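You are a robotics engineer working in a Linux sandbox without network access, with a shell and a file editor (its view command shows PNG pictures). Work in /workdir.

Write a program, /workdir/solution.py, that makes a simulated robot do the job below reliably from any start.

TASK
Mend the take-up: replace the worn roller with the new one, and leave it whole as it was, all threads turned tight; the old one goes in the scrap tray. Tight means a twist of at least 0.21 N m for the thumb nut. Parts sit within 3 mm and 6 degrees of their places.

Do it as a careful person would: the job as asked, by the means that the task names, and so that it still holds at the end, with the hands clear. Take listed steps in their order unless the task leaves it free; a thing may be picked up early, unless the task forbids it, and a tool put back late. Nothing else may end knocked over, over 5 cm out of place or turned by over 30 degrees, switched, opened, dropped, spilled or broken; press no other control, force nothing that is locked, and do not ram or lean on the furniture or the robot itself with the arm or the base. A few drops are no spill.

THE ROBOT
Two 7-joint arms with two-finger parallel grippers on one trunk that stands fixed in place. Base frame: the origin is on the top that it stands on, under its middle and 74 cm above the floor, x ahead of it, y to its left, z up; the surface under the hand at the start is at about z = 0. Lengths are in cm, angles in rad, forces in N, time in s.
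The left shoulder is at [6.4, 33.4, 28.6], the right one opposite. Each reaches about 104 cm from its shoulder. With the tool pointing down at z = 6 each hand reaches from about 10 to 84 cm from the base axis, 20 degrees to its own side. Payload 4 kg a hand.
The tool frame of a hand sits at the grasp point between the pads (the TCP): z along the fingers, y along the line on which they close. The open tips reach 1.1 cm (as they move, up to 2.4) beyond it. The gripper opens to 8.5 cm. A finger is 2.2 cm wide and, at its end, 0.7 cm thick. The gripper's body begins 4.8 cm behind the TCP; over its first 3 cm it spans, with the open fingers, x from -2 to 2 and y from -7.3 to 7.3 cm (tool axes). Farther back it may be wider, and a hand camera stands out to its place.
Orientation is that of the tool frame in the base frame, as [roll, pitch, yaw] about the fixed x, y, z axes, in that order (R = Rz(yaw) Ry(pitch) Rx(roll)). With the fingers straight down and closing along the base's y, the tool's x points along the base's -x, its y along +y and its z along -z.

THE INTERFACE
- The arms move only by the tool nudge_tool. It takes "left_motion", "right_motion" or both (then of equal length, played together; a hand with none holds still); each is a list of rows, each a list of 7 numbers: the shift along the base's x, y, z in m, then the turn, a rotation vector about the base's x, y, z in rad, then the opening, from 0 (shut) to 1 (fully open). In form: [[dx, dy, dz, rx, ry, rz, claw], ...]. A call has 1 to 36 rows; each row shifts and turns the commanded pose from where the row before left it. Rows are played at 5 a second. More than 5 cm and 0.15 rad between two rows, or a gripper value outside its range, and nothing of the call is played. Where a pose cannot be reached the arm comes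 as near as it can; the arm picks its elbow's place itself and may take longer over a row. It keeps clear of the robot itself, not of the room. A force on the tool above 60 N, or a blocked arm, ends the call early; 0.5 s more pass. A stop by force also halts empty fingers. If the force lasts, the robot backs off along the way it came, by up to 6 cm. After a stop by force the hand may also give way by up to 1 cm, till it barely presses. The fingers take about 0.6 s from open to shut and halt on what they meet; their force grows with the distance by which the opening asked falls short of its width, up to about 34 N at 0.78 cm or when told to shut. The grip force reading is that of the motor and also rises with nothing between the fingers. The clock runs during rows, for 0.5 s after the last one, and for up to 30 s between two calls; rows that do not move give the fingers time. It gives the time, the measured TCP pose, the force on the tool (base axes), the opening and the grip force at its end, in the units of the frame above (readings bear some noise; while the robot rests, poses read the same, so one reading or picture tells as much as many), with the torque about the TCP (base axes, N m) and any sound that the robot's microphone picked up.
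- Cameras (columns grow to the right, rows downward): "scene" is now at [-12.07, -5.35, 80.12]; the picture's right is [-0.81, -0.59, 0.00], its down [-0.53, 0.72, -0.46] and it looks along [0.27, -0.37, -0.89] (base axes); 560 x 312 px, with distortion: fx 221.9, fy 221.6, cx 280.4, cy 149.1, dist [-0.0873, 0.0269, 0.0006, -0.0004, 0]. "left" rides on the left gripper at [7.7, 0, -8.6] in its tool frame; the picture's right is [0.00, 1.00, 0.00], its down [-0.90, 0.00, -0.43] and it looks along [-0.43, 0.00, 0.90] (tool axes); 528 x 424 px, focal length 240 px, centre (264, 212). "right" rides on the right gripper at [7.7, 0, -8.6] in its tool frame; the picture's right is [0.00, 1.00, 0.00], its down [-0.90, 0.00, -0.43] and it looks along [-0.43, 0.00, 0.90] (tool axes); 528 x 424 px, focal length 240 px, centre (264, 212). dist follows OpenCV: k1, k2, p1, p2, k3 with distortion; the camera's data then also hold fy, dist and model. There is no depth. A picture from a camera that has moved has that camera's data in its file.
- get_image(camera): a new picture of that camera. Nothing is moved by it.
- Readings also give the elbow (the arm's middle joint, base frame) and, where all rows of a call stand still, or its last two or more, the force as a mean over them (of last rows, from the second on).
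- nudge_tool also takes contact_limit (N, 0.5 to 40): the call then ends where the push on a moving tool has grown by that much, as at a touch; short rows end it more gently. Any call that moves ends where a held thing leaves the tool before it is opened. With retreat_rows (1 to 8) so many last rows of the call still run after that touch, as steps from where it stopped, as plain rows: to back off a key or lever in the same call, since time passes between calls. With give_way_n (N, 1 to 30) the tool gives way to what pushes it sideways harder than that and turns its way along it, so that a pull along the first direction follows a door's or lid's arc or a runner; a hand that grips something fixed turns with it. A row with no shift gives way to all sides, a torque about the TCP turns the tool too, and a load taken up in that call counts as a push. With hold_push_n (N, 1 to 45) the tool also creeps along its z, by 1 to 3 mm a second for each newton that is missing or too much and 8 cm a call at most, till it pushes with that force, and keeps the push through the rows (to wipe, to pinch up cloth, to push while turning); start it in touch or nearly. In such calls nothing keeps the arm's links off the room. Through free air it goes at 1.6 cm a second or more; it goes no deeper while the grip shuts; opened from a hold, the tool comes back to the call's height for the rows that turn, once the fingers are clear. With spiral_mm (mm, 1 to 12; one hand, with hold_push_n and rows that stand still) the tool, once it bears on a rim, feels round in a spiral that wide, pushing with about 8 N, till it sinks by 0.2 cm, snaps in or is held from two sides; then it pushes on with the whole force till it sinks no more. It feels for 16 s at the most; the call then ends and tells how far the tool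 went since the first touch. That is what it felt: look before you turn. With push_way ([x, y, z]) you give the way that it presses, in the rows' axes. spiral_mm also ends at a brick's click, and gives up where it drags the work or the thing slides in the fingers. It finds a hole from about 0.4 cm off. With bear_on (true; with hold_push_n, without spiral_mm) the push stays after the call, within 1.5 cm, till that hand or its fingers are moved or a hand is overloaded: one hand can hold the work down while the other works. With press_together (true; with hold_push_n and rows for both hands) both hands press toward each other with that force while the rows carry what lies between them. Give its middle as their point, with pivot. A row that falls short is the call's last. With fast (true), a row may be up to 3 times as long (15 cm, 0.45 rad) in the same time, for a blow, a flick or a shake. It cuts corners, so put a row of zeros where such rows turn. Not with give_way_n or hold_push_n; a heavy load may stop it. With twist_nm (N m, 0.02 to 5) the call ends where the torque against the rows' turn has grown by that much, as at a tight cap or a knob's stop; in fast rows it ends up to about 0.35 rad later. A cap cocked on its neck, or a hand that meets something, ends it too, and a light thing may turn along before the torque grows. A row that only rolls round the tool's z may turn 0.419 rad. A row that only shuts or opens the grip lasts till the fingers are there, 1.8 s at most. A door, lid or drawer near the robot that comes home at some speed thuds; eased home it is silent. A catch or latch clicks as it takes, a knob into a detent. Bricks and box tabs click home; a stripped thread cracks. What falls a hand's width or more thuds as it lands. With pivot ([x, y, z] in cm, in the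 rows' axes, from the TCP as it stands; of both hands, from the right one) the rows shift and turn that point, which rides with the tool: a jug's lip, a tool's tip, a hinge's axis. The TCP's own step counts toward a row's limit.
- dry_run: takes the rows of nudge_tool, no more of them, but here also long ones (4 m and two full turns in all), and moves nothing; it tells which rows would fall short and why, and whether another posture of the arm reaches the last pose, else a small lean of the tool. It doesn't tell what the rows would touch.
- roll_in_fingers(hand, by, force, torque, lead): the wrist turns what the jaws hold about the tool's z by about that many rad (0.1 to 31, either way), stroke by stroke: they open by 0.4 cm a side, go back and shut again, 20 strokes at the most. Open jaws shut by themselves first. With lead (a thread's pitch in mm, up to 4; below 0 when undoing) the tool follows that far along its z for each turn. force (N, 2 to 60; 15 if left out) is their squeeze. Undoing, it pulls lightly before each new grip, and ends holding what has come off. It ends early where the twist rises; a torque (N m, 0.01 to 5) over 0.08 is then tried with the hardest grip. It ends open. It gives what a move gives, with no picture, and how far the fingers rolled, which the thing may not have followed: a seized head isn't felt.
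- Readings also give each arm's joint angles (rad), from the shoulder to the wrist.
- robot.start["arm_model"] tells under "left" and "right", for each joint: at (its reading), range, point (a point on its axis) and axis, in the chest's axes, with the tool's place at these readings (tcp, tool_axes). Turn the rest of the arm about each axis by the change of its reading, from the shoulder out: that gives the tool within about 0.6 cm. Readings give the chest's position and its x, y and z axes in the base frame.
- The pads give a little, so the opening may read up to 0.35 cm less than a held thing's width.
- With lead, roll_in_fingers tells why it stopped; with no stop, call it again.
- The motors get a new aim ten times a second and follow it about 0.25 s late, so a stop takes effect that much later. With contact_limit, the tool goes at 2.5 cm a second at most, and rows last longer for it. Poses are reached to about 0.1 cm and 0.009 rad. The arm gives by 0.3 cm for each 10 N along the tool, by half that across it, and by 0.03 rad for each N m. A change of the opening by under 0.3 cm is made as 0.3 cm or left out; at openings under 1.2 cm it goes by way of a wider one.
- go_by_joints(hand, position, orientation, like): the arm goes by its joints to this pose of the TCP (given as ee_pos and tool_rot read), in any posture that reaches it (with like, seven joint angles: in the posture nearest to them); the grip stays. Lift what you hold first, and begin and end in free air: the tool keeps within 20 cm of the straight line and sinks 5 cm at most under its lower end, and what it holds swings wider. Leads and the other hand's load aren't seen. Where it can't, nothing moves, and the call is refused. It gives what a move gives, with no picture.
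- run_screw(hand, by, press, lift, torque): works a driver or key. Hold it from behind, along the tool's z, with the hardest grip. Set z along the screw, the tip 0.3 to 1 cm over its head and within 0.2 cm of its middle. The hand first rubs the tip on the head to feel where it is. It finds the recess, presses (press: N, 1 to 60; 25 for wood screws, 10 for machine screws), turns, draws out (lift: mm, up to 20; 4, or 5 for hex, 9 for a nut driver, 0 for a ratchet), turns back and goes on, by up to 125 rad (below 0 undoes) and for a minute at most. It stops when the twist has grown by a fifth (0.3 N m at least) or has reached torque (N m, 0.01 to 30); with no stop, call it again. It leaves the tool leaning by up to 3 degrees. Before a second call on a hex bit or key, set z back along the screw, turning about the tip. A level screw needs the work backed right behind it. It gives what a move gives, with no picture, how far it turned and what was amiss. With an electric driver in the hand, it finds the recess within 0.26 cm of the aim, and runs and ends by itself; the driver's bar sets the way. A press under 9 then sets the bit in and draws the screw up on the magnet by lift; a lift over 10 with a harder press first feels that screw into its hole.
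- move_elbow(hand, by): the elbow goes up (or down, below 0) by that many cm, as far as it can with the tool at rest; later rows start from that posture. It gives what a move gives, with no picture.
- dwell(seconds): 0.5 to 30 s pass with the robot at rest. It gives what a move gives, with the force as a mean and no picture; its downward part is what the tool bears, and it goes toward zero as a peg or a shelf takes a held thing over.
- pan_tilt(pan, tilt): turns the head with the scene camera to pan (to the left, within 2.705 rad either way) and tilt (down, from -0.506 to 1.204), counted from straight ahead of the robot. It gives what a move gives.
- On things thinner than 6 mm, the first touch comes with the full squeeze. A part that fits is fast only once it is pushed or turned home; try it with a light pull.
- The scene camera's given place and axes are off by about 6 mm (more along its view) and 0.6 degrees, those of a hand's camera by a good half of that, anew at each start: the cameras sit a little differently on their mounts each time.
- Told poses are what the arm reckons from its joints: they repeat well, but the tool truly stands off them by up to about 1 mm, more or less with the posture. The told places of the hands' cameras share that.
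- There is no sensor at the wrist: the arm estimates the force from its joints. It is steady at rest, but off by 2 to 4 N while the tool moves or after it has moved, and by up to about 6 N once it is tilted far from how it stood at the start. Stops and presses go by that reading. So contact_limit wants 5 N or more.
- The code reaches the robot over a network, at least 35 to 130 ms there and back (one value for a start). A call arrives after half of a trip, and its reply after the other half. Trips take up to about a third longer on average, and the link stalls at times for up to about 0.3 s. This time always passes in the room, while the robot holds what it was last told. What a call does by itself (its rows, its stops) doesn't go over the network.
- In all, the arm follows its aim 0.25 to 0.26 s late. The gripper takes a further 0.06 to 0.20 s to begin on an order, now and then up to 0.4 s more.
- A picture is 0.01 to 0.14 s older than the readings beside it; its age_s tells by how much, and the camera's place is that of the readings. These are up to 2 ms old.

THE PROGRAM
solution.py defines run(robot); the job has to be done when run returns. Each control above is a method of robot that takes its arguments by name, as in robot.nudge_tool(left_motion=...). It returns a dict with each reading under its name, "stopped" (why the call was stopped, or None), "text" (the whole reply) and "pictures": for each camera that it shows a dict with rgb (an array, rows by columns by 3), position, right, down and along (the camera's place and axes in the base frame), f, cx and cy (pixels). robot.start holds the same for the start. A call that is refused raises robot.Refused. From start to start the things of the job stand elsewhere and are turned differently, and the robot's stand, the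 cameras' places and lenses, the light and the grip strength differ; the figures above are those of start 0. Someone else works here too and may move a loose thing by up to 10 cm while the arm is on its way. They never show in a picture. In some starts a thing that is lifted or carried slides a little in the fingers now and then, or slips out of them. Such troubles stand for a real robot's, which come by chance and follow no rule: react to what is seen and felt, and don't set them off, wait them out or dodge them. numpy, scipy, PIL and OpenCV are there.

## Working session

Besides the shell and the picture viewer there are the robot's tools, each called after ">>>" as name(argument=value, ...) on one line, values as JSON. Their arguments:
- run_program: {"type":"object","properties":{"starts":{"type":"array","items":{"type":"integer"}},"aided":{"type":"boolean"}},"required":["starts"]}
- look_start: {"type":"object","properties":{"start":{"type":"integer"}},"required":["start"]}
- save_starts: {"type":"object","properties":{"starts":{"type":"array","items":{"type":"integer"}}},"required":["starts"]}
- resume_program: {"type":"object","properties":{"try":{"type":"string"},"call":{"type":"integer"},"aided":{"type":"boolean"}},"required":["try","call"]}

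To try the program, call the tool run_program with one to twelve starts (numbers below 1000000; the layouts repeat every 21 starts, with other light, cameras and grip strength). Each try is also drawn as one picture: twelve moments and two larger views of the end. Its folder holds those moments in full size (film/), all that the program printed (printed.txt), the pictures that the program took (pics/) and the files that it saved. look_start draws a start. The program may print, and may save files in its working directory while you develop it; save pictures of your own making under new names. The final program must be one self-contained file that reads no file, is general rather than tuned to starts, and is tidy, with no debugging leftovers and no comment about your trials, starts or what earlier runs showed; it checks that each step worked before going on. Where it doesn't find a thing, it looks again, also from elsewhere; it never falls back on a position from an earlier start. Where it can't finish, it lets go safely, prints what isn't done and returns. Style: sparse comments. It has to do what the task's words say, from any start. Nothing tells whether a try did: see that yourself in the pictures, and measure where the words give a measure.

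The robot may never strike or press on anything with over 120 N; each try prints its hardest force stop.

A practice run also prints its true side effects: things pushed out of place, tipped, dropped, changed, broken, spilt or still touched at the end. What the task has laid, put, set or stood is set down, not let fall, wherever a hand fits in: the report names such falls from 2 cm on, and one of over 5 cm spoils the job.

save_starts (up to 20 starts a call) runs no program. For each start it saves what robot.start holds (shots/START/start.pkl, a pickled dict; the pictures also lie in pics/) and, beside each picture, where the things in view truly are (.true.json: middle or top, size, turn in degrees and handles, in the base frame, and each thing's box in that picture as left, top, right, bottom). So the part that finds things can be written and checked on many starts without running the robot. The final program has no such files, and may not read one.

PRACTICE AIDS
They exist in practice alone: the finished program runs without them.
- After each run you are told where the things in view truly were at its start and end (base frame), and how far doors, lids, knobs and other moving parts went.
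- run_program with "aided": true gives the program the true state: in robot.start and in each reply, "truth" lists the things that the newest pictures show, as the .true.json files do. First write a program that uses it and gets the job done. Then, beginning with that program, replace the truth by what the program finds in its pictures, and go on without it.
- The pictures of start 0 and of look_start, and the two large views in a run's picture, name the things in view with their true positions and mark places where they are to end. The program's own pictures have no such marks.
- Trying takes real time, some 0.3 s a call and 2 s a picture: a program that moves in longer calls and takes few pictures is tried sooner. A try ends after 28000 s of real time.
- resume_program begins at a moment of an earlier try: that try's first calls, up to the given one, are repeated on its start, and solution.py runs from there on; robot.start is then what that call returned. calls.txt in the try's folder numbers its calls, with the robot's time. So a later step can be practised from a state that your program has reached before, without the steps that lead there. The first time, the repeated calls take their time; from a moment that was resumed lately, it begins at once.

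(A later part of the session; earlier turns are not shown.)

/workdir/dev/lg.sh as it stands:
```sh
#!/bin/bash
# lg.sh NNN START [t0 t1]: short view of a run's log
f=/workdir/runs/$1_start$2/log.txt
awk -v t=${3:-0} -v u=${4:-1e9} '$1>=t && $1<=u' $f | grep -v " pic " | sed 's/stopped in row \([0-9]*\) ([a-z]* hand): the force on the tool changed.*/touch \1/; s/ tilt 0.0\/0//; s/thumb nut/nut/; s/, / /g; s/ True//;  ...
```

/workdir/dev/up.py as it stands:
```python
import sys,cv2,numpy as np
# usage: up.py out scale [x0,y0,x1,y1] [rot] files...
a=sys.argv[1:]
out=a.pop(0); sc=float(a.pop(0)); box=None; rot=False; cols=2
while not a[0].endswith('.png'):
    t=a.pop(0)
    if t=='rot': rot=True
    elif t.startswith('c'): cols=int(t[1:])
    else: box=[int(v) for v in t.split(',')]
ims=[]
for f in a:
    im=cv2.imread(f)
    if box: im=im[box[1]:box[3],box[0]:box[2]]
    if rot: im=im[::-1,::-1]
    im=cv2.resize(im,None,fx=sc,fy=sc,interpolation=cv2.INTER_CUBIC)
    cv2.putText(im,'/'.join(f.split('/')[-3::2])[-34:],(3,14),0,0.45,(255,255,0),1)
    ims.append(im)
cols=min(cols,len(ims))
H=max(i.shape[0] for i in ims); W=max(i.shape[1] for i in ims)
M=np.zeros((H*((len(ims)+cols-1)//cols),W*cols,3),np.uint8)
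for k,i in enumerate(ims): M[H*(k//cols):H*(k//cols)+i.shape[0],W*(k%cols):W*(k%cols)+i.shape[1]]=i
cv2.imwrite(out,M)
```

```bash
cd /workdir && cat src/c_vision.py
```

```text
# ---------------------------------------------------------------- seeing

# Lightness, red over green and green over blue (the bench top has 1, 0, 0), then their tolerances.
COLOURS = {"yellow": ((0.95, 0.24, 0.70), (0.70, 0.25, 0.42)),
           "green": ((0.55, -0.20, 0.05), (0.50, 0.13, 0.16)),
           "red": ((0.68, 1.05, -0.03), (0.70, 0.60, 0.30)),
           "blue": ((0.80, -0.58, -0.28), (0.80, 0.42, 0.26)),
           "dark": ((0.33, 0.02, -0.04), (0.33, 0.16, 0.20)),
           "brown": ((0.48, 0.27, 0.15), (0.40, 0.20, 0.16)),
           "ink": ((0.35, -0.10, 0.05), (0.35, 0.70, 0.60)),
           "bench": ((1.1, 0.0, 0.0), (0.75, 0.11, 0.11)),
           "cream": ((1.25, 0.04, 0.08), (0.80, 0.09, 0.055))}


def colour_signs(rgb):
    """For each colour a map from -1 (not there) to 1.

    "Dark" is also grey with a sheen, if darker than its surroundings. "Shiny" is where the light changes fast.
    Both shiny and cream things may be washed out by glare.
    """
    smooth = cv2.GaussianBlur(rgb.astype(np.float32), (0, 0), 0.8) + 4
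    light = smooth.mean(2)
    plain = (np.ptp(smooth, axis=2) < 0.3 * light) & (light >= np.percentile(light, 40))
    r, g, b = (smooth / np.median(smooth[plain] if plain.any() else smooth[0], 0)).transpose(2, 0, 1)
    light = (r + g + b) / 3
    tint = np.dstack([light, (r - g) / light, (g - b) / light])
    signs = {name: 3 - 3 * np.linalg.norm((tint - middle) / spread, axis=2)
             for name, (middle, spread) in COLOURS.items()}
    darker, lighter = (np.abs(light / cv2.morphologyEx(light, how, np.ones((55, 55))) - 1)
                       for how in (cv2.MORPH_CLOSE, cv2.MORPH_OPEN))
    greyish = 3 - 3 * np.linalg.norm((tint - COLOURS["dark"][0])[..., 1:], axis=2) / 0.12
    whitish = 3 - 3 * np.linalg.norm(tint[..., 1:], axis=2) / 0.15
    glare = np.min([lighter / 0.06 - 2, whitish, (smooth.mean(2) - 225) / 15], 0)
    sheen = cv2.morphologyEx(np.log(light), cv2.MORPH_GRADIENT, np.ones((7, 7))) / 0.1 - 2
    signs["dark"] = np.maximum(signs["dark"], np.minimum(darker / 0.08 - 2.5, greyish))
    signs["cream"] = np.maximum(signs["cream"], glare)
    signs["shiny"] = np.minimum(np.maximum(sheen, glare), -signs["blue"])
    return {name: np.clip(sign, -1, 1).astype(np.float32) for name, sign in signs.items()}


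def sample(image, uv, method=cv2.INTER_LINEAR):
    uv = uv.astype(np.float32)
    return cv2.remap(image, uv[..., 0], uv[..., 1], method, borderMode=cv2.BORDER_REPLICATE)


class Shot:
    """A picture freed of distortion. Screens are (shape, pose) pairs that may hide things in it."""

    STEP = 4

    def __init__(self, picture, screens, fix):
        self.f, self.centre = picture["f"], np.array([picture["cx"], picture["cy"]]) - 0.5
        rgb = np.asarray(picture["rgb"])
        if picture.get("dist") is not None:
            lens, ideal = (np.array([[self.f, 0, self.centre[0]], [0, fy, self.centre[1]], [0, 0, 1]])
                           for fy in (picture["fy"], self.f))
            rgb = cv2.undistort(rgb, lens, np.array(picture["dist"], float), None, ideal)
        axes = np.array([picture["right"], picture["down"], picture["along"]]).T
        self.told = pose(picture["position"], rotvec(axes))
        self.camera = self.told @ fix
        self.size = np.array(rgb.shape[1::-1])
        self.tone = cv2.GaussianBlur(np.sqrt(rgb.astype(np.float32) / 255 + 0.02), (0, 0), 0.7)
        self.signs = colour_signs(rgb)
        self.grid = np.dstack(np.meshgrid(*[np.arange(0, n + self.STEP, self.STEP) for n in self.size]))
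        self.robot = np.full(self.grid.shape[:2], np.inf)
        self.robot = cv2.erode(self.depths(screens), np.ones((3, 3)))

    def project(self, points, camera=None):
        p = carry(inv(self.camera if camera is None else camera), points)
        return p[..., :2] / np.maximum(p[..., 2:], 0.5) * self.f + self.centre, p[..., 2]

    def layers(self, shape, T):
        """The depth of each solid of a shape on the coarse grid of pixels."""
        rays = np.insert((self.grid.reshape(-1, 2) - self.centre) / self.f, 2, 1, axis=1)
        to_shape = inv(T) @ self.camera
        return shape.depth(to_shape[:3, 3], carry(to_shape, rays)).reshape(-1, *self.grid.shape[:2])

    def depths(self, screens):
        return np.min([self.robot] + [self.layers(*screen).min(0) for screen in screens], 0)

    def shows(self, uv, depth, nearest):
        inside = (depth > 2) & (uv > 4).all(-1) & (uv < self.size - 5).all(-1)
        cell = np.rint(np.clip(uv, 0, self.size - 1) / self.STEP).astype(int)
        return inside & (depth < nearest[cell[..., 1], cell[..., 0]])

    def edges(self, shape, T, screens):
        """The shape's edge points that should show, their pixels and the normals there."""
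        eye = self.camera[:3, 3]
        rows = shape.rows[facing(shape.rows, carry(inv(T), eye))]
        local, along = rows[:, :3], rows[:, 3:6]
        points = carry(T, local)
        uv, depth = self.project(points)
        tangent = self.project(carry(T, local + 0.01 * along))[0] - uv
        seen = self.shows(uv, depth, self.robot) & (np.linalg.norm(tangent, axis=1) * depth > 0.0025 * self.f)
        for other, place in [(shape, T), *screens]:
            shrink, slack = (0.03, 0.12) if other is shape else (-0.03, 0.25)
            first = other.depth(carry(inv(place), eye), carry(inv(place), points[seen]), shrink).min(0)
            seen[seen] = first > 1 - slack / depth[seen]
        return local[seen], uv[seen], unit(tangent[seen])[:, ::-1] * (-1, 1)

    def nearest_edges(self, uv, normals, reach):
        """How far along each normal the likeliest edge lies, and how strong it is."""
        steps = np.arange(-reach - 1, reach + 1.01, 0.5)
        line = uv[:, None] + steps[:, None] * normals[:, None]
        sideways = normals[:, None, ::-1] * (1, -1)
        profile = sum(sample(self.tone, line + s * sideways, cv2.INTER_CUBIC) for s in (-1, 0, 1)) / 3
        slope = np.linalg.norm(profile[:, 2:] - profile[:, :-2], axis=2)
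        before, here, after, steps = slope[:, :-2], slope[:, 1:-1], slope[:, 2:], steps[2:-2]
        strength = np.where((here >= before) & (here > after), np.minimum(here / 0.1, 1), 0)
        best = np.arange(len(uv)), (strength * np.exp(-0.5 * (steps / (0.6 * reach)) ** 2)).argmax(1)
        peak = 0.25 * (before - after)[best] / np.minimum((before - 2 * here + after)[best], -1e-6)
        return steps[best[1]] + np.clip(peak, -0.25, 0.25), strength[best]

    def likeness(self, shape, T, screens):
        """From 0 to 1: how well outline and colours bear out a shape at this pose."""
        _, uv, normals = self.edges(shape, T, screens)
        if len(uv) < min(0.1 * len(shape.rows), 60):
            return 0.0
        offset, strength = self.nearest_edges(uv, normals, 2)
        outline = (np.exp(-0.5 * offset ** 2) * np.minimum(strength / 0.25, 1)).mean()
        layers = self.layers(shape, T)
        seen = self.shows(self.grid, layers.min(0), self.depths(screens))
        votes = [self.signs[c][v, u] for c, (u, v) in zip(shape.colours[layers.argmin(0)[seen]], self.grid[seen]) if c]
        return outline * min(1, 0.8 + 0.8 * np.mean(votes)) if votes else 0.0

    def candidates(self, thing, screens, around, radius, count=4):
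        """Resting poses at which each colour of the thing shows in its place and not round it."""
        cell, reach = np.clip(thing.size / 40, 0.35, 1.0), radius + thing.size / 2 + 2
        steps = np.arange(-reach, reach, cell)
        places = np.dstack(np.meshgrid(around[0] + steps, around[1] + steps))
        nearest = self.depths(screens)

        @functools.lru_cache(None)
        def from_above(colour, height):
            uv, depth = self.project(np.insert(places, 2, height, axis=2))
            return sample(self.signs[colour], uv) * self.shows(uv, depth, nearest)

        def vote(colour, levels, yaw):
            total = 0.0
            for height, weights in levels.items():
                turn = cv2.getRotationMatrix2D((len(weights) // 2,) * 2, -np.degrees(yaw), 1)
                total += cv2.filter2D(from_above(colour, height), -1, cv2.warpAffine(weights, turn, weights.shape))
            return total

        marks = top_view(thing.shape, thing.rest, cell)
        yaws = np.arange(0, thing.period, np.clip(4 * cell / thing.size, 0.1, 0.5))
        scores = np.array([sum(share * (1 + vote(colour, inside, yaw)) * (1 - vote(colour, around_it, yaw)) / 4
                               for colour, share, inside, around_it in marks) for yaw in yaws])
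        score, turn = scores.max(0), yaws[scores.argmax(0)]
        peaks = (score == cv2.dilate(score, np.ones((5, 5)))) & (score > 0.33)
        peaks &= np.linalg.norm(places - around[:2], axis=2) < radius
        found = [(s, flat(*p, 0, a) @ thing.rest) for s, p, a in zip(score[peaks], places[peaks], turn[peaks])]
        return sorted(found, key=lambda f: -f[0])[:count]

    def edge_distances(self):
        """For each of eight directions, how far each pixel is from an edge that runs that way."""
        dx, dy = (cv2.Sobel(self.tone, -1, *order) for order in ((1, 0), (0, 1)))
        way = np.take_along_axis(np.arctan2(dx, -dy), np.hypot(dx, dy).argmax(2)[..., None], 2)[..., 0]
        lines = cv2.Canny(np.uint8(250 * self.tone), 22, 40, L2gradient=True) > 0
        return np.array([cv2.distanceTransform(np.uint8(~lines | (np.abs(wrap(way - a, np.pi)) > 0.33)), cv2.DIST_L2, 3)
                         for a in np.arange(8) * np.pi / 8])

    def rough_likeness(self, part, poses, screens, colour, nearest, blur):
        """A quick likeness for many poses, less for those that float or sink in; `blur` is the leeway in cm."""
        rows = part.shape.sparse
        i, k = np.nonzero(facing(rows, carry(inv(poses), self.camera[None, :3, 3])[:, 0]))
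        uv, depth = self.project(carry(poses, rows[:, :3])[i, k])
        du, dv = (self.project(carry(poses, rows[:, :3] + 0.05 * rows[:, 3:6])[i, k])[0] - uv).T
        seen = self.shows(uv, depth, nearest)
        u, v = np.rint(uv[seen]).astype(int).T
        distance = self.edge_distances[np.rint(np.arctan2(dv, du)[seen] * 8 / np.pi).astype(int) % 8, v, u]
        hits = np.exp(-distance / np.maximum(blur * self.f / depth[seen], 1))
        outline = np.bincount(i[seen], hits, len(poses)) / (np.bincount(i, 0.25 + 0.75 * seen, len(poses)) + 1e-9)
        uv, depth = self.project(carry(poses, part.flesh))
        colours = (1 + (sample(colour, uv) * self.shows(uv, depth, nearest)).mean(1)) / 2
        footing = heights(carry(poses, rows[:40, :3]), screens).min(1)
        return outline * colours * np.exp(-np.maximum(np.abs(footing - 0.25) - 0.55, 0) / 4)

    def askew_candidates(self, part, screens, around, radius, rng):
        """Poses at any height and tilt that fit, found by trying many of each kind and bettering the best."""
        nearest = self.depths(screens) + 1.5
        colour = np.max([self.signs[c] for c in set(part.shape.colours) if c], 0)
        wild = rng.choice([0, 0.25, 1], (400, 1000, 1))
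        places = np.r_[around[:2], 0] + rng.normal(0, 0.4 * radius, (400, 1000, 3)) * (1, 1, 0)
        places += UP * (part.rest[2, 3] + np.abs(rng.normal(0, 7 * wild)))
        uv, depth = self.project(places)
        likely = np.flatnonzero((sample(cv2.dilate(colour, np.ones((9, 9))), uv) > 0) & self.shows(uv, depth, nearest))
        for tumble in part.tumbles if len(likely) else []:
            seeds = rng.choice(likely, 4800)
            spin, tilt = UP * rng.uniform(-np.pi, np.pi, (4800, 1)), rng.normal(0, 0.8 * wild.flat[seeds], (3, 4800)).T
            poses = pose(places.reshape(-1, 3)[seeds], spin) @ pose(turn=tilt) @ tumble
            for count, blur in ((60, 0.7), (40, 0.6), (24, 0.45), (16, 0.3), (10, 0.2), (6, 0.15), (4, 0.1)):
                scores = self.rough_likeness(part, poses, screens, colour, nearest, blur).reshape(-1, 16)
                top = np.argsort(-scores.max(1))[:count]
                best = poses[16 * top + scores[top].argmax(1)]
                poses, steps = np.repeat(best, 16, 0), blur * np.tile(np.linspace(0, 1, 16), count)[:, None]
                sight = unit(poses[:, :3, 3] - self.camera[:3, 3])
                poses[:, :3, 3] += rng.normal(0, 0.8 * steps * np.ones(3)) + rng.normal(0, 3 * steps) * sight
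                poses = poses @ pose(turn=rng.normal(0, steps * part.looseness))
            yield from best


def top_view(shape, T, cell):
    """For each colour seen from above: its share, then its cells and those round it, by height."""
    half = int(np.linalg.norm(np.maximum(-shape.low, shape.high)[:2]) / cell) + 5
    steps = np.arange(-half, half + 1) * cell
    ground = corners(steps, steps, (0,))[:, [1, 0, 2]]
    heights = 1e4 * (1 - shape.depth(carry(inv(T), 1e4 * UP), carry(inv(T), ground)))
    top = np.maximum(heights.max(0), -1).reshape(len(steps), -1)
    colours = shape.colours[heights.argmax(0)].reshape(top.shape)
    patches = {str(c): np.where(colours == c, top, -1) for c in np.unique(colours[top >= 0]) if c}
    total = sum(np.sqrt((patch >= 0).sum()) for patch in patches.values())

    def by_height(cells, height):
        level = np.round(height / (2 * cell)) * 2 * cell
        return {h: np.float32((cells & (level == h)) / cells.sum()) for h in np.unique(level[cells])}

    marks = []
    for colour, patch in patches.items():
        near, far = (cv2.dilate(patch, np.ones((n, n))) for n in (3, 7))
        marks.append((colour, np.sqrt((patch >= 0).sum()) / total,
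                      by_height(patch >= 0, patch), by_height((far >= 0) & (near < 0), far)))
    return marks


def refine(shape, T, shots, screens, spread, reaches=(7, 4, 2.5, 2), axes=np.eye(4), camera_spread=(1e-5,) * 6):
    """Fit a shape's edges to pictures. Returns its pose and a correction of the camera's.

    The spreads say how far each may be off: shifts, then turns, the shape's along the given axes.
    """
    middle = pose(T[:3, 3], rotvec(axes))
    spreads, x = np.r_[spread, camera_spread], np.zeros(12)
    cameras = [shot.camera for shot in shots]

    def placed(x):
        return middle @ pose(x[:3], x[3:6]) @ inv(middle) @ T, pose(x[6:9], x[9:])

    for reach in reaches:
        matches, weights = [], []
        for shot, camera in zip(shots, cameras):
            view = copy.copy(shot)
            view.camera = camera @ placed(x)[1]
            points, uv, normals = view.edges(shape, placed(x)[0], screens)
            if len(points):
                offset, strength = view.nearest_edges(uv, normals, reach)
                matches.append((shot, camera, points, uv + offset[:, None] * normals, normals))
                weights.append(strength)
        if not matches:
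            break

        def misses(x):
            place, fix = placed(x)
            return np.concatenate([((shot.project(carry(place, points), camera @ fix)[0] - uv) * normals).sum(1)
                                   for shot, camera, points, uv, normals in matches])

        slopes = (np.stack([misses(x + 1e-5 * e) for e in np.eye(12)], 1) - misses(x)[:, None]) / 1e-5
        for _ in range(4):
            miss = misses(x)
            weighted = slopes.T * np.concatenate(weights) / (1 + (miss / (0.25 * reach)) ** 2) / 1.5
            x -= np.linalg.solve(weighted @ slopes + np.diag(spreads ** -2), weighted @ miss + x / spreads ** 2)
    return placed(x)
```

```bash
cd /workdir && cat runs/048_start424/printed.txt | cut -c1-150; dev/lg.sh 048 424 | grep -v retire | tail -60
```

```text
337 Trying again: the second thumb nut was dropped for practice.
434 Trying again: the bridge bar was dropped for practice.
498 Trying again: the steel roller was dropped for practice.
649 Trying again: the new roller was dropped for practice.
754 Trying again: the steel roller was dropped for practice.
924 Trying again: the second thumb nut was dropped for practice.
965 Trying again: the left arm cannot get at the second thumb nut.
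974 Trying again: the left arm cannot get at the second thumb nut.
982 Trying again: the left arm cannot get at the second thumb nut.
990 Trying again: the left arm cannot get at the second thumb nut.
998 Trying again: the left arm cannot get at the second thumb nut.
1006 Trying again: the left arm cannot get at the second thumb nut.
1262 Stopped: no arm can take the second thumb nut where it has to go. Not done: screw the second thumb nut on tight; screw the first thumb nut on tig
 965.1 TROUBLE call 459 the left arm cannot get at the second nut
 965.1 PRINT Trying again: the left arm cannot get at the second nut.
 966.5  track second nut L0.85 at [7.4 -1.5 2.1] err [0.14 0.01 0.73] yaw 17.5 tilt 44.2/49 
 966.5 PUSH call 461 second nut left tilt 52.0 [7.2 1.3 4.7] [3.5 -6.1 0.0]
 973.6 dry hort: row 4 (row 4: the arm would meet the robot's body; short by 0.9 cm and 0.0 rad; another posture of the arm reach
 973.6  go left False [13.0 -1.0 10.0] off 5.55 elbow [15.0 23.0 68.0]
 973.6 TROUBLE call 468 the left arm cannot get at the second nut
 973.6 PRINT Trying again: the left arm cannot get at the second nut.
 974.9  track second nut L0.85 at [7.4 -1.5 2.1] err [0.14 0.02 0.7] yaw 17.7 tilt 43.8/49 
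 974.9 PUSH call 470 second nut left tilt 52.0 [7.2 1.3 4.7] [3.5 -6.1 0.0]
 981.8 dry hort: row 8 (row 8: the arm would meet the robot's body; short by 0.9 cm and 0.0 rad; another posture of the arm reach
 981.8 dry hort: row 7 (row 7: the arm would meet the robot's body; short by 0.9 cm and 0.0 rad; another posture of the arm reach
 981.8  go left False [13.0 -1.0 10.0] off 5.56 elbow [15.0 23.0 68.0]
 981.8 TROUBLE call 477 the left arm cannot get at the second nut
 981.8 PRINT Trying again: the left arm cannot get at the second nut.
 983.2  track second nut L0.85 at [7.4 -1.5 2.1] err [0.14 0.02 0.66] yaw 17.8 tilt 43.6/49 
 983.2 PUSH call 479 second nut left tilt 52.0 [7.2 1.3 4.7] [3.5 -6.1 0.0]
 990.0 dry hort: row 4 (row 4: the arm would meet the robot's body; short by 0.9 cm and 0.0 rad; another posture of the arm reach
 990.0  go left False [13.0 -1.0 10.0] off 5.59 elbow [15.0 23.0 68.0]
 990.0 TROUBLE call 486 the left arm cannot get at the second nut
 990.0 PRINT Trying again: the left arm cannot get at the second nut.
 991.4  track second nut L0.86 at [7.4 -1.5 2.0] err [0.14 0.02 0.63] yaw 17.8 tilt 43.7/49 
 991.4 PUSH call 488 second nut left tilt 52.0 [7.2 1.3 4.6] [3.5 -6.1 0.0]
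 998.2 dry hort: row 8 (row 8: the arm would meet the robot's body; short by 0.9 cm and 0.0 rad; another posture of the arm reach
 998.2 dry hort: row 7 (row 7: the arm would meet the robot's body; short by 0.9 cm and 0.0 rad; another posture of the arm reach
 998.2 dry hort: row 8 (row 8: the arm would meet the robot's body; short by 0.9 cm and 0.0 rad; another posture of the arm reach
 998.2 dry hort: row 7 (row 7: the arm would meet the robot's body; short by 0.9 cm and 0.0 rad; another posture of the arm reach
 998.2  go left False [13.0 -1.0 10.0] off 5.61 elbow [15.0 23.0 68.0]
 998.2 TROUBLE call 495 the left arm cannot get at the second nut
 998.2 PRINT Trying again: the left arm cannot get at the second nut.
 999.7  track second nut L0.85 at [7.4 -1.5 2.0] err [0.13 0.02 0.59] yaw 17.8 tilt 43.6/49 
 999.7 PUSH call 497 second nut left tilt 52.0 [7.2 1.3 4.6] [3.5 -6.1 0.0]
1006.4 dry hort: row 4 (row 4: the arm would meet the robot's body; short by 0.9 cm and 0.0 rad; another posture of the arm reach
1006.4  go left False [13.0 -1.0 10.0] off 5.64 elbow [15.0 23.0 68.0]
1006.4 TROUBLE call 504 the left arm cannot get at the second nut
1006.4 PRINT Trying again: the left arm cannot get at the second nut.
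1007.7  track second nut L0.85 at [7.4 -1.5 2.0] err [0.14 0.02 0.61] yaw 17.6 tilt 43.7/49 
1007.7 PUSH call 506 second nut left tilt 52.0 [11.6 0.3 4.6] [-2.8 -2.8 0.0]
1031.7  traces ['0.71 [6.0 -1.0 1.0] 0.8' '0.69 [6.0 -1.0 1.0] 0.7' '0.69 [4.0 -1.0 1.0] 0.8']
1053.6  traces ['0.82 [7.0 -2.0 2.0] 0.6' '0.82 [7.0 -2.0 2.0] 0.6' '0.82 [7.0 -2.0 2.0] 0.6']
1053.6  HUNT second nut at [6.8 -2.0 1.8] err [0.24 -0.39 0.38] yaw -11.3 tilt 51.6/50 ASKEW 
1053.6 PUSH call 518 second nut left tilt 52.0 [11.0 -0.2 4.5] [-2.8 -2.8 0.0]
1088.5  traces ['0.76 [6.0 -2.0 1.0] 0.7' '0.75 [6.0 -2.0 2.0] 0.7' '0.75 [6.0 -2.0 1.0] 0.7']
1107.0  traces ['0.73 [7.0 -2.0 2.0] 0.6' '0.73 [7.0 -2.0 2.0] 0.6' '0.72 [7.0 -2.0 1.0] 0.6']
1107.0  HUNT second nut at [6.5 -2.1 1.5] err [0.13 -0.1 0.13] yaw 20.6 tilt 50.6/50 ASKEW 
1107.0 PUSH call 530 second nut left tilt 52.0 [10.9 -0.2 4.3] [-2.8 -2.8 0.0]
1137.0  traces ['0.79 [7.0 -3.0 2.0] 0.7' '0.79 [6.0 -2.0 1.0] 0.6' '0.79 [7.0 -3.0 2.0] 0.7']
1157.0  traces ['0.74 [6.0 -3.0 1.0] 0.6' '0.74 [6.0 -3.0 1.0] 0.6' '0.73 [6.0 -3.0 1.0] 0.6']
1157.0  HUNT second nut at [5.9 -2.7 1.2] err [0.03 -0.04 -0.2] yaw 21.4 tilt 50.4/49 ASKEW 
1157.0 PUSH call 542 second nut left tilt 52.0 [10.7 -1.7 4.0] [-3.5 -2.0 0.0]
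1181.0 call 547 touch 8
1186.6  traces ['0.80 [5.0 -3.0 1.0] 0.6' '0.80 [5.0 -3.0 1.0] 0.6' '0.80 [5.0 -3.0 1.0] 0.6']
1208.6  traces ['0.83 [6.0 -3.0 1.0] 0.6' '0.83 [6.0 -3.0 1.0] 0.6' '0.83 [6.0 -3.0 1.0] 0.6']
1208.6  HUNT second nut at [5.9 -2.6 0.9] err [0.09 0.21 -0.51] yaw 13.2 tilt 50.8/50 ASKEW 
1208.6 PUSH call 554 second nut left tilt 52.0 [10.9 -1.4 3.6] [-3.5 -2.0 0.0]
1241.7  traces ['0.74 [4.0 -4.0 1.0] 0.6' '0.73 [4.0 -4.0 1.0] 0.6' '0.71 [5.0 -4.0 1.0] 0.6']
1262.1  traces ['0.84 [5.0 -4.0 1.0] 0.6' '0.84 [5.0 -4.0 1.0] 0.6' '0.83 [5.0 -4.0 1.0] 0.6']
1262.1  HUNT second nut at [4.8 -3.8 1.2] err [0.02 0.06 -0.2] yaw 21.1 tilt 50.0/50 ASKEW 
1262.1 TROUBLE call 566 no arm can take the second nut where it has to go
1262.1 PRINT Stopped: no arm can take the second nut where it has to go. Not done: screw the second thumb nut on tight; screw the first thumb nut on tight.
```

```bash
cd /workdir && cat runs/048_start430/printed.txt | cut -c1-150; dev/lg.sh 048 430 | grep -E "HUNT|DROP|PLAN|PUSH|STEP|TROUBLE" | head -70
```

```text
365 Trying again: the second thumb nut was dropped for practice.
793 Trying again: the bridge bar was dropped for practice.
846 Trying again: the steel roller was dropped for practice.
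1087 Trying again: the bridge bar was dropped for practice.
1127 Trying again: the bridge bar is stuck.
1150 Trying again: the bridge bar is stuck.
1195 Trying again: the left arm cannot get at the second thumb nut.
1528 Trying again: the left arm cannot get at the second thumb nut.
4059 Trying again: the second thumb nut is not where it was.
4229 Trying again: the second thumb nut is not where it was.
4559 Trying again: the fingers met something on their way to the second thumb nut.
4584 Trying again: the second thumb nut is not where it was.
4756 Trying again: the second thumb nut is not where it was.
4841 Trying again: the second thumb nut is not where it was.
6692 Trying again: the left arm cannot get at the second thumb nut.
6702 Trying again: the left arm cannot get at the second thumb nut.
6702 Stopped: the step went wrong too often. Not done: screw the second thumb nut on tight; screw the first thumb nut on tight.
   0.0 STEP 0 find the things call 0
   0.0 STEP 1 take a close look at them call 0
  86.8 STEP 2 take off the first nut call 39
 259.1 STEP 3 take off the second nut call 126
 365.1 DROP second nut travel 7 at [24.0 -7.9 11.5]
 365.1 TROUBLE call 167 the second nut was dropped for practice
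 751.6  HUNT second nut at [-3.5 34.7 1.4] err [-33.09 57.64 0.35] yaw -6.3 tilt 40.8/180 ASKEW 
 751.6 STEP 4 take out the bridge bar call 258
 751.6 PLAN call 258 bridge bar left tilt 0.0 to [34.0 -20.0 0.6] None 
 793.1 DROP bridge bar travel 19 at [34.1 -20.0 11.1]
 793.1 TROUBLE call 275 the bridge bar was dropped for practice
 812.7  HUNT bridge bar at [34.4 -19.9 0.6] err [-0.15 -0.17 0.0] yaw 0.2 tilt 7.6/0 ASKEW 
 812.7 STEP 5 take out the steel roller call 284
 812.7 PLAN call 284 steel roller left tilt 0.0 to [-4.0 -18.0 2.1] None 
 846.2 DROP steel roller travel 30 at [-4.0 -18.0 22.0]
 846.2 TROUBLE call 298 the steel roller was dropped for practice
 866.9  HUNT steel roller at [-4.3 -18.0 2.1] err [-0.29 -0.06 0.01] yaw 0.9  
 866.9 STEP 6 put the worn roller in the scrap tray call 307
 866.9 PLAN call 307 worn roller left tilt 0.0 to [24.0 4.0 2.1] None 
 913.5 PLAN call 329 worn roller right tilt 0.0 to [47.1 -39.0 2.5] scrap tray 
 955.9 STEP 7 put in the new roller call 353
 955.9 PLAN call 353 new roller left tilt 0.0 to [14.3 -17.7 3.7] take-up 
1009.9 STEP 8 put in the steel roller call 386
1009.9 PLAN call 386 steel roller left tilt 0.0 to [14.3 -17.7 7.9] take-up 
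1060.7 STEP 9 put in the bridge bar call 416
1060.7 PLAN call 416 bridge bar left tilt 8.0 to [14.3 -17.7 10.7] take-up 
1087.4 DROP bridge bar travel 25 at [14.3 -17.7 15.0]
1087.4 TROUBLE call 431 the bridge bar was dropped for practice
1101.2  HUNT bridge bar at [14.8 -18.0 13.4] err [-0.25 -0.29 1.21] yaw 2.4 tilt 21.1/10 ASKEW 
1101.2 PLAN call 439 bridge bar left tilt 8.0 to [14.3 -17.7 10.7] take-up 
1126.6 TROUBLE call 453 the bridge bar is stuck
1130.5 PLAN call 457 bridge bar left tilt 10.0 to [14.3 -17.7 10.7] take-up 
1150.2 TROUBLE call 472 the bridge bar is stuck
1154.3 PLAN call 476 bridge bar left tilt 10.0 to [14.3 -17.7 10.7] take-up 
1192.5 STEP 10 screw the second nut on tight call 508
1192.5 PLAN call 508 second nut left tilt 41.0 to [12.1 -9.8 13.3] take-up 
1195.2 TROUBLE call 509 the left arm cannot get at the second nut
1508.5  HUNT second nut at [-3.54 35.47 0.96] ASKEW 
1508.5 PLAN call 578 second nut left tilt 41.0 to [12.1 -9.8 13.3] take-up 
1527.9 TROUBLE call 581 the left arm cannot get at the second nut
4032.1  HUNT second nut at [93.82 -44.05 2.66] ASKEW 
4032.1 PLAN call 1150 second nut right tilt 29.0 to [40.0 -50.0 1.5] None 1
4059.3 TROUBLE call 1156 the second nut is not where it was
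4195.2  HUNT second nut at [93.24 -44.94 2.3] ASKEW 
4195.2 PLAN call 1187 second nut right tilt 30.0 to [40.0 -50.0 1.5] None 1
4229.3 TROUBLE call 1194 the second nut is not where it was
4274.0  HUNT second nut at [93.98 -43.77 2.75] ASKEW 
4274.0 PUSH call 1205 second nut right tilt 34.0 [95.1 -41.3 6.1] [-4.9 -4.9 0.0]
4432.7  HUNT second nut at [93.37 -44.46 2.79] ASKEW 
4432.7 PUSH call 1237 second nut right tilt 34.0 [95.0 -42.7 5.9] [-6.1 -3.5 0.0]
4527.1  HUNT second nut at [92.44 -45.73 2.43] ASKEW 
4527.1 PLAN call 1259 second nut right tilt 36.0 to [32.0 -48.0 1.5] None 1
4559.4 TROUBLE call 1272 the fingers met something on their way to the second nut
4560.5 PLAN call 1274 second nut right tilt 35.0 to [40.0 -48.0 1.1] None 1
4584.1 TROUBLE call 1284 the second nut is not where it was
4725.4  HUNT second nut at [92.86 -45.32 2.34] ASKEW 
4725.4 PLAN call 1315 second nut right tilt 31.0 to [36.0 -50.0 1.5] None 1
4756.5 TROUBLE call 1322 the second nut is not where it was
4809.7  HUNT second nut at [92.13 -46.07 2.28] ASKEW 
4809.7 PLAN call 1337 second nut right tilt 32.0 to [38.0 -46.0 1.5] None 1
4840.6 TROUBLE call 1344 the second nut is not where it was
4933.9  HUNT second nut at [92.15 -46.05 2.3] ASKEW 
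4933.9 PUSH call 1371 second nut right tilt 34.0 [94.3 -46.1 5.2] [-7.0 0.0 0.0]
5010.6  HUNT second nut at [92.99 -45.18 2.32] ASKEW 
5010.6 PUSH call 1388 second nut right tilt 34.0 [92.6 -41.6 5.4] [-1.8 -6.8 0.0]
5190.7  HUNT second nut at [92.91 -45.24 2.31] ASKEW 
5190.7 PUSH call 1429 second nut right tilt 34.0 [91.6 -41.2 5.2] [-0.0 -7.0 0.0]
5656.5  HUNT second nut at [92.82 -45.39 2.24] ASKEW 
5656.5 PUSH call 1532 second nut right tilt 34.0 [93.2 -42.4 5.5] [-3.5 -6.1 0.0]
5876.2  HUNT second nut at [93.43 -44.75 2.26] ASKEW 
```

```bash
cd /workdir && dev/lg.sh 048 430 230 480 | grep -v -E "retire|twist" | head -50; python3 dev/pic.py 048_start430 369 390 410 430 >/dev/null 2>&1; cat dev/pic.py
```

```text
 243.7  lift 3.19 40.2
 250.7  track first nut L0.85 at [29.9 -26.0 3.4] err [-0.12 -0.03 -0.0] yaw -8.7 tilt 1.3/1 rel [0.07 0.08 1.87]
 252.3 call 122 touch 10
 255.1  lower [0.05 -0.09 -0.03] [0.0 0.8 0.6]
 259.1  track first nut L0.86 at [30.0 -26.1 1.1] err [-0.15 -0.09 0.0] yaw -9.3 
 259.1 STEP 3 take off the second nut call 126
 265.1  track take-up L0.82 at [14.3 -17.7 -0.0] err [-0.07 0.05 -0.0] yaw 0.8 
 265.1  track second nut L0.86 at [12.4 -10.4 12.4] err [-0.18 0.0 -0.0] yaw 0.8 rel [7.5 0.0 12.4]
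 270.8  track take-up L0.80 at [14.4 -17.7 -0.0] err [-0.01 0.05 -0.0] yaw 0.7 
 270.8  track second nut L0.85 at [12.5 -10.4 12.4] err [-0.12 0.0 0.0] yaw 0.7 rel [7.5 0.0 12.4]
 274.0 NUT call 136 stroke 158.0
 362.1  lift 3.19 39.3
 362.1 call 167  ['heard: thud']
 365.1 DROP second nut travel 7 at [24.0 -7.9 11.5]
 365.1 TROUBLE call 167 the second nut was dropped for practice
 365.1 PRINT Trying again: the second nut was dropped for practice.
 369.0  track second nut False L0.00 at [24.0 -7.9 11.5] err [-5.6 14.95 10.36] yaw 8.9 tilt 0.1/180 
 369.0  traces ['0.82 [30.0 -23.0 1.0] -1.0' '0.59 [31.0 -23.0 1.0] -0.0' '0.55 [30.0 -22.0 1.0] 1.0']
 389.4  traces ['0.54 [31.0 -23.0 1.0] 1.0' '0.32 [31.0 -25.0 1.0] 1.0' '0.00 [30.0 -26.0 1.0] 1.0']
 405.9  traces ['0.48 [30.0 -22.0 1.0] 1.0' '0.32 [31.0 -25.0 1.0] 1.0' '0.00 [30.0 -26.0 1.0] 1.0']
 423.7  traces ['0.53 [31.0 -23.0 1.0] 1.0' '0.32 [31.0 -25.0 1.0] 1.0' '0.00 [30.0 -26.0 1.0] 1.0']
 441.9  traces ['0.50 [31.0 -26.0 4.0] -0.3' '0.32 [31.0 -25.0 1.0] 1.0' '0.00 [30.0 -26.0 1.0] 1.0']
 458.6  traces ['0.29 [31.0 -25.0 1.0] 1.0' '0.00 [30.0 -26.0 1.0] 1.0' '0.00 [30.0 -26.0 1.0] 1.0']
 475.3  traces ['0.32 [30.0 -27.0 1.0] 1.0' '0.24 [30.0 -33.0 1.0] 1.0' '0.20 [32.0 -36.0 1.0] 1.0']
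import sys,glob,os,subprocess
# pic.py run t...: montage of the pictures taken at these times
run=sys.argv[1]
f=sorted(glob.glob(f'/workdir/runs/{run}/pics/*.png'),key=lambda p:int(os.path.basename(p).split('_')[0]))
L=[l.split() for l in open(f'/workdir/runs/{run}/log.txt') if ' pic ' in l]; f=f[len(f)-len(L):]
sel=[min(zip(f,L),key=lambda x:abs(float(x[1][0])-float(t)))[0] if t[0].isdigit() else f'/workdir/runs/{run}/pics/000_{t}.png' for t in sys.argv[2:]]
subprocess.run(['python3','/workdir/dev/up.py','/tmp/m.png','1','c3']+sel)
```

View /tmp/m.png

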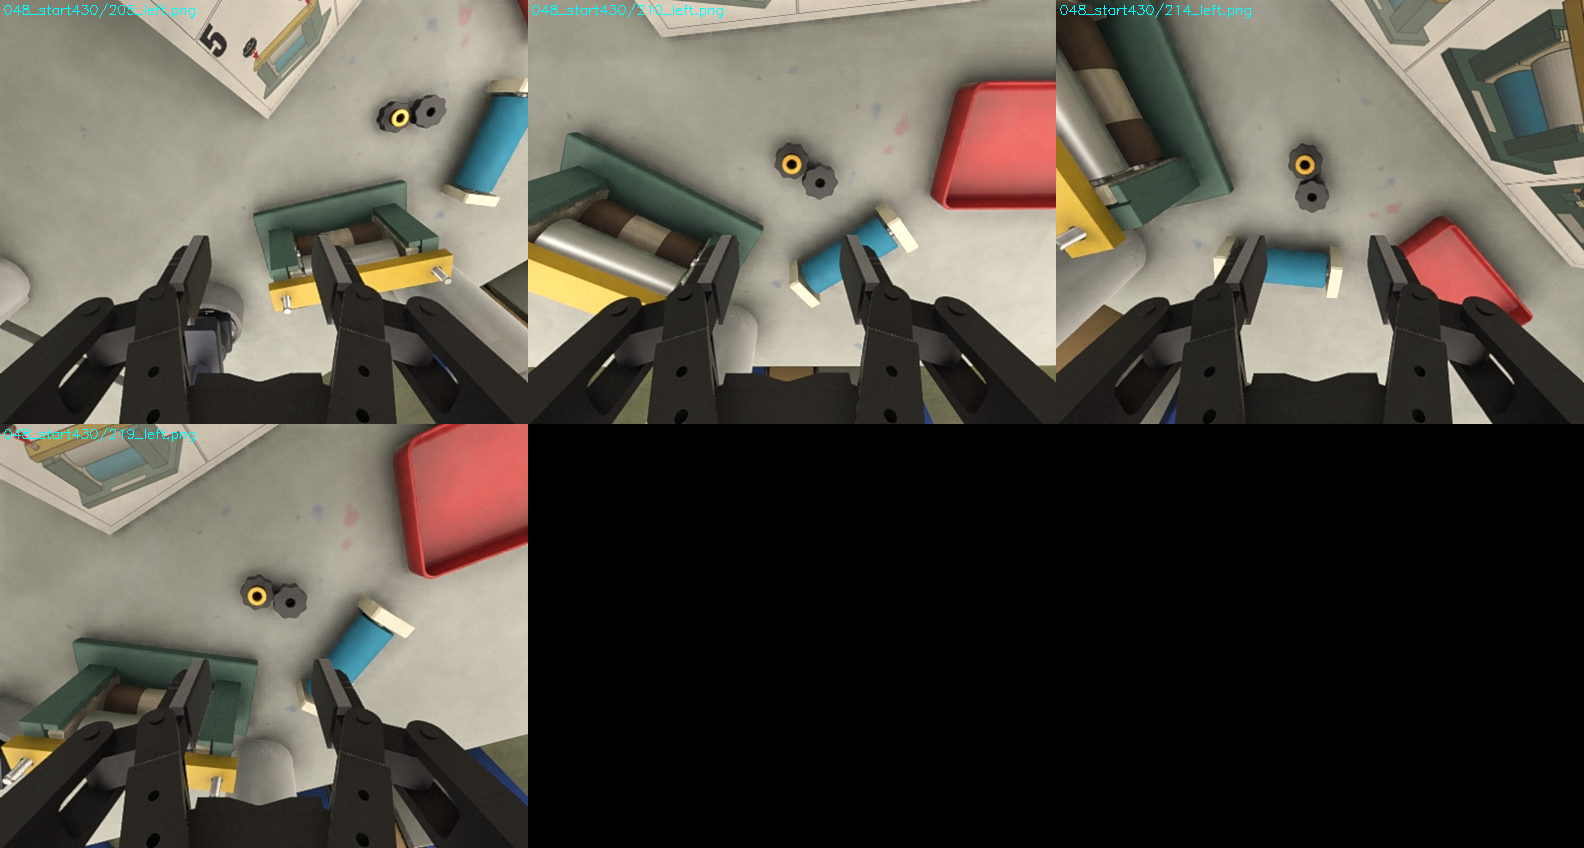

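```bash
cd /workdir && dev/lg.sh 048 430 700 752 | grep -v -E "retire|twist" | head; dev/lg.sh 048 430 3980 4033 | grep -v -E "retire|twist" | head; python3 dev/pic.py 048_start430 735 751 4032 >/dev/null 2>&1
```

```text
 713.7 call 244  []
 723.0  traces ['0.70 [-4.0 35.0 2.0] 0.6' '0.70 [-4.0 35.0 2.0] 0.6' '0.66 [-7.0 33.0 1.0] 0.6']
 723.0 call 249  []
 737.5  traces ['0.73 [-3.0 36.0 1.0] 0.7' '0.68 [-8.0 32.0 2.0] -0.7' '0.67 [-5.0 35.0 2.0] -0.8']
 737.5 call 254  []
 751.6  traces ['0.72 [-3.0 35.0 1.0] 0.8' '0.71 [-3.0 34.0 2.0] 0.8' '0.70 [-6.0 33.0 1.0] 0.8']
 751.6  HUNT second nut at [-3.5 34.7 1.4] err [-33.09 57.64 0.35] yaw -6.3 tilt 40.8/180 ASKEW 
 751.6 STEP 4 take out the bridge bar call 258
 751.6 PLAN call 258 bridge bar left tilt 0.0 to [34.0 -20.0 0.6] None 
3995.8  traces ['0.67 [95.0 -43.0 2.0] 0.5' '0.66 [94.0 -45.0 1.0] -0.5' '0.65 [93.0 -46.0 1.0] -0.5']
4008.4  traces ['0.73 [95.0 -43.0 3.0] -0.5' '0.72 [95.0 -43.0 2.0] -0.4' '0.72 [94.0 -44.0 3.0] -0.4']
4020.4  traces ['0.73 [93.0 -45.0 2.0] -0.4' '0.73 [94.0 -44.0 3.0] -0.4' '0.72 [94.0 -44.0 3.0] -0.4']
4032.1  traces ['0.75 [94.0 -44.0 3.0] -0.4' '0.74 [93.0 -45.0 3.0] -0.4' '0.73 [92.0 -46.0 2.0] -0.4']
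4032.1  HUNT second nut at [93.82 -44.05 2.66] ASKEW 
4032.1 PLAN call 1150 second nut right tilt 29.0 to [40.0 -50.0 1.5] None 1
```

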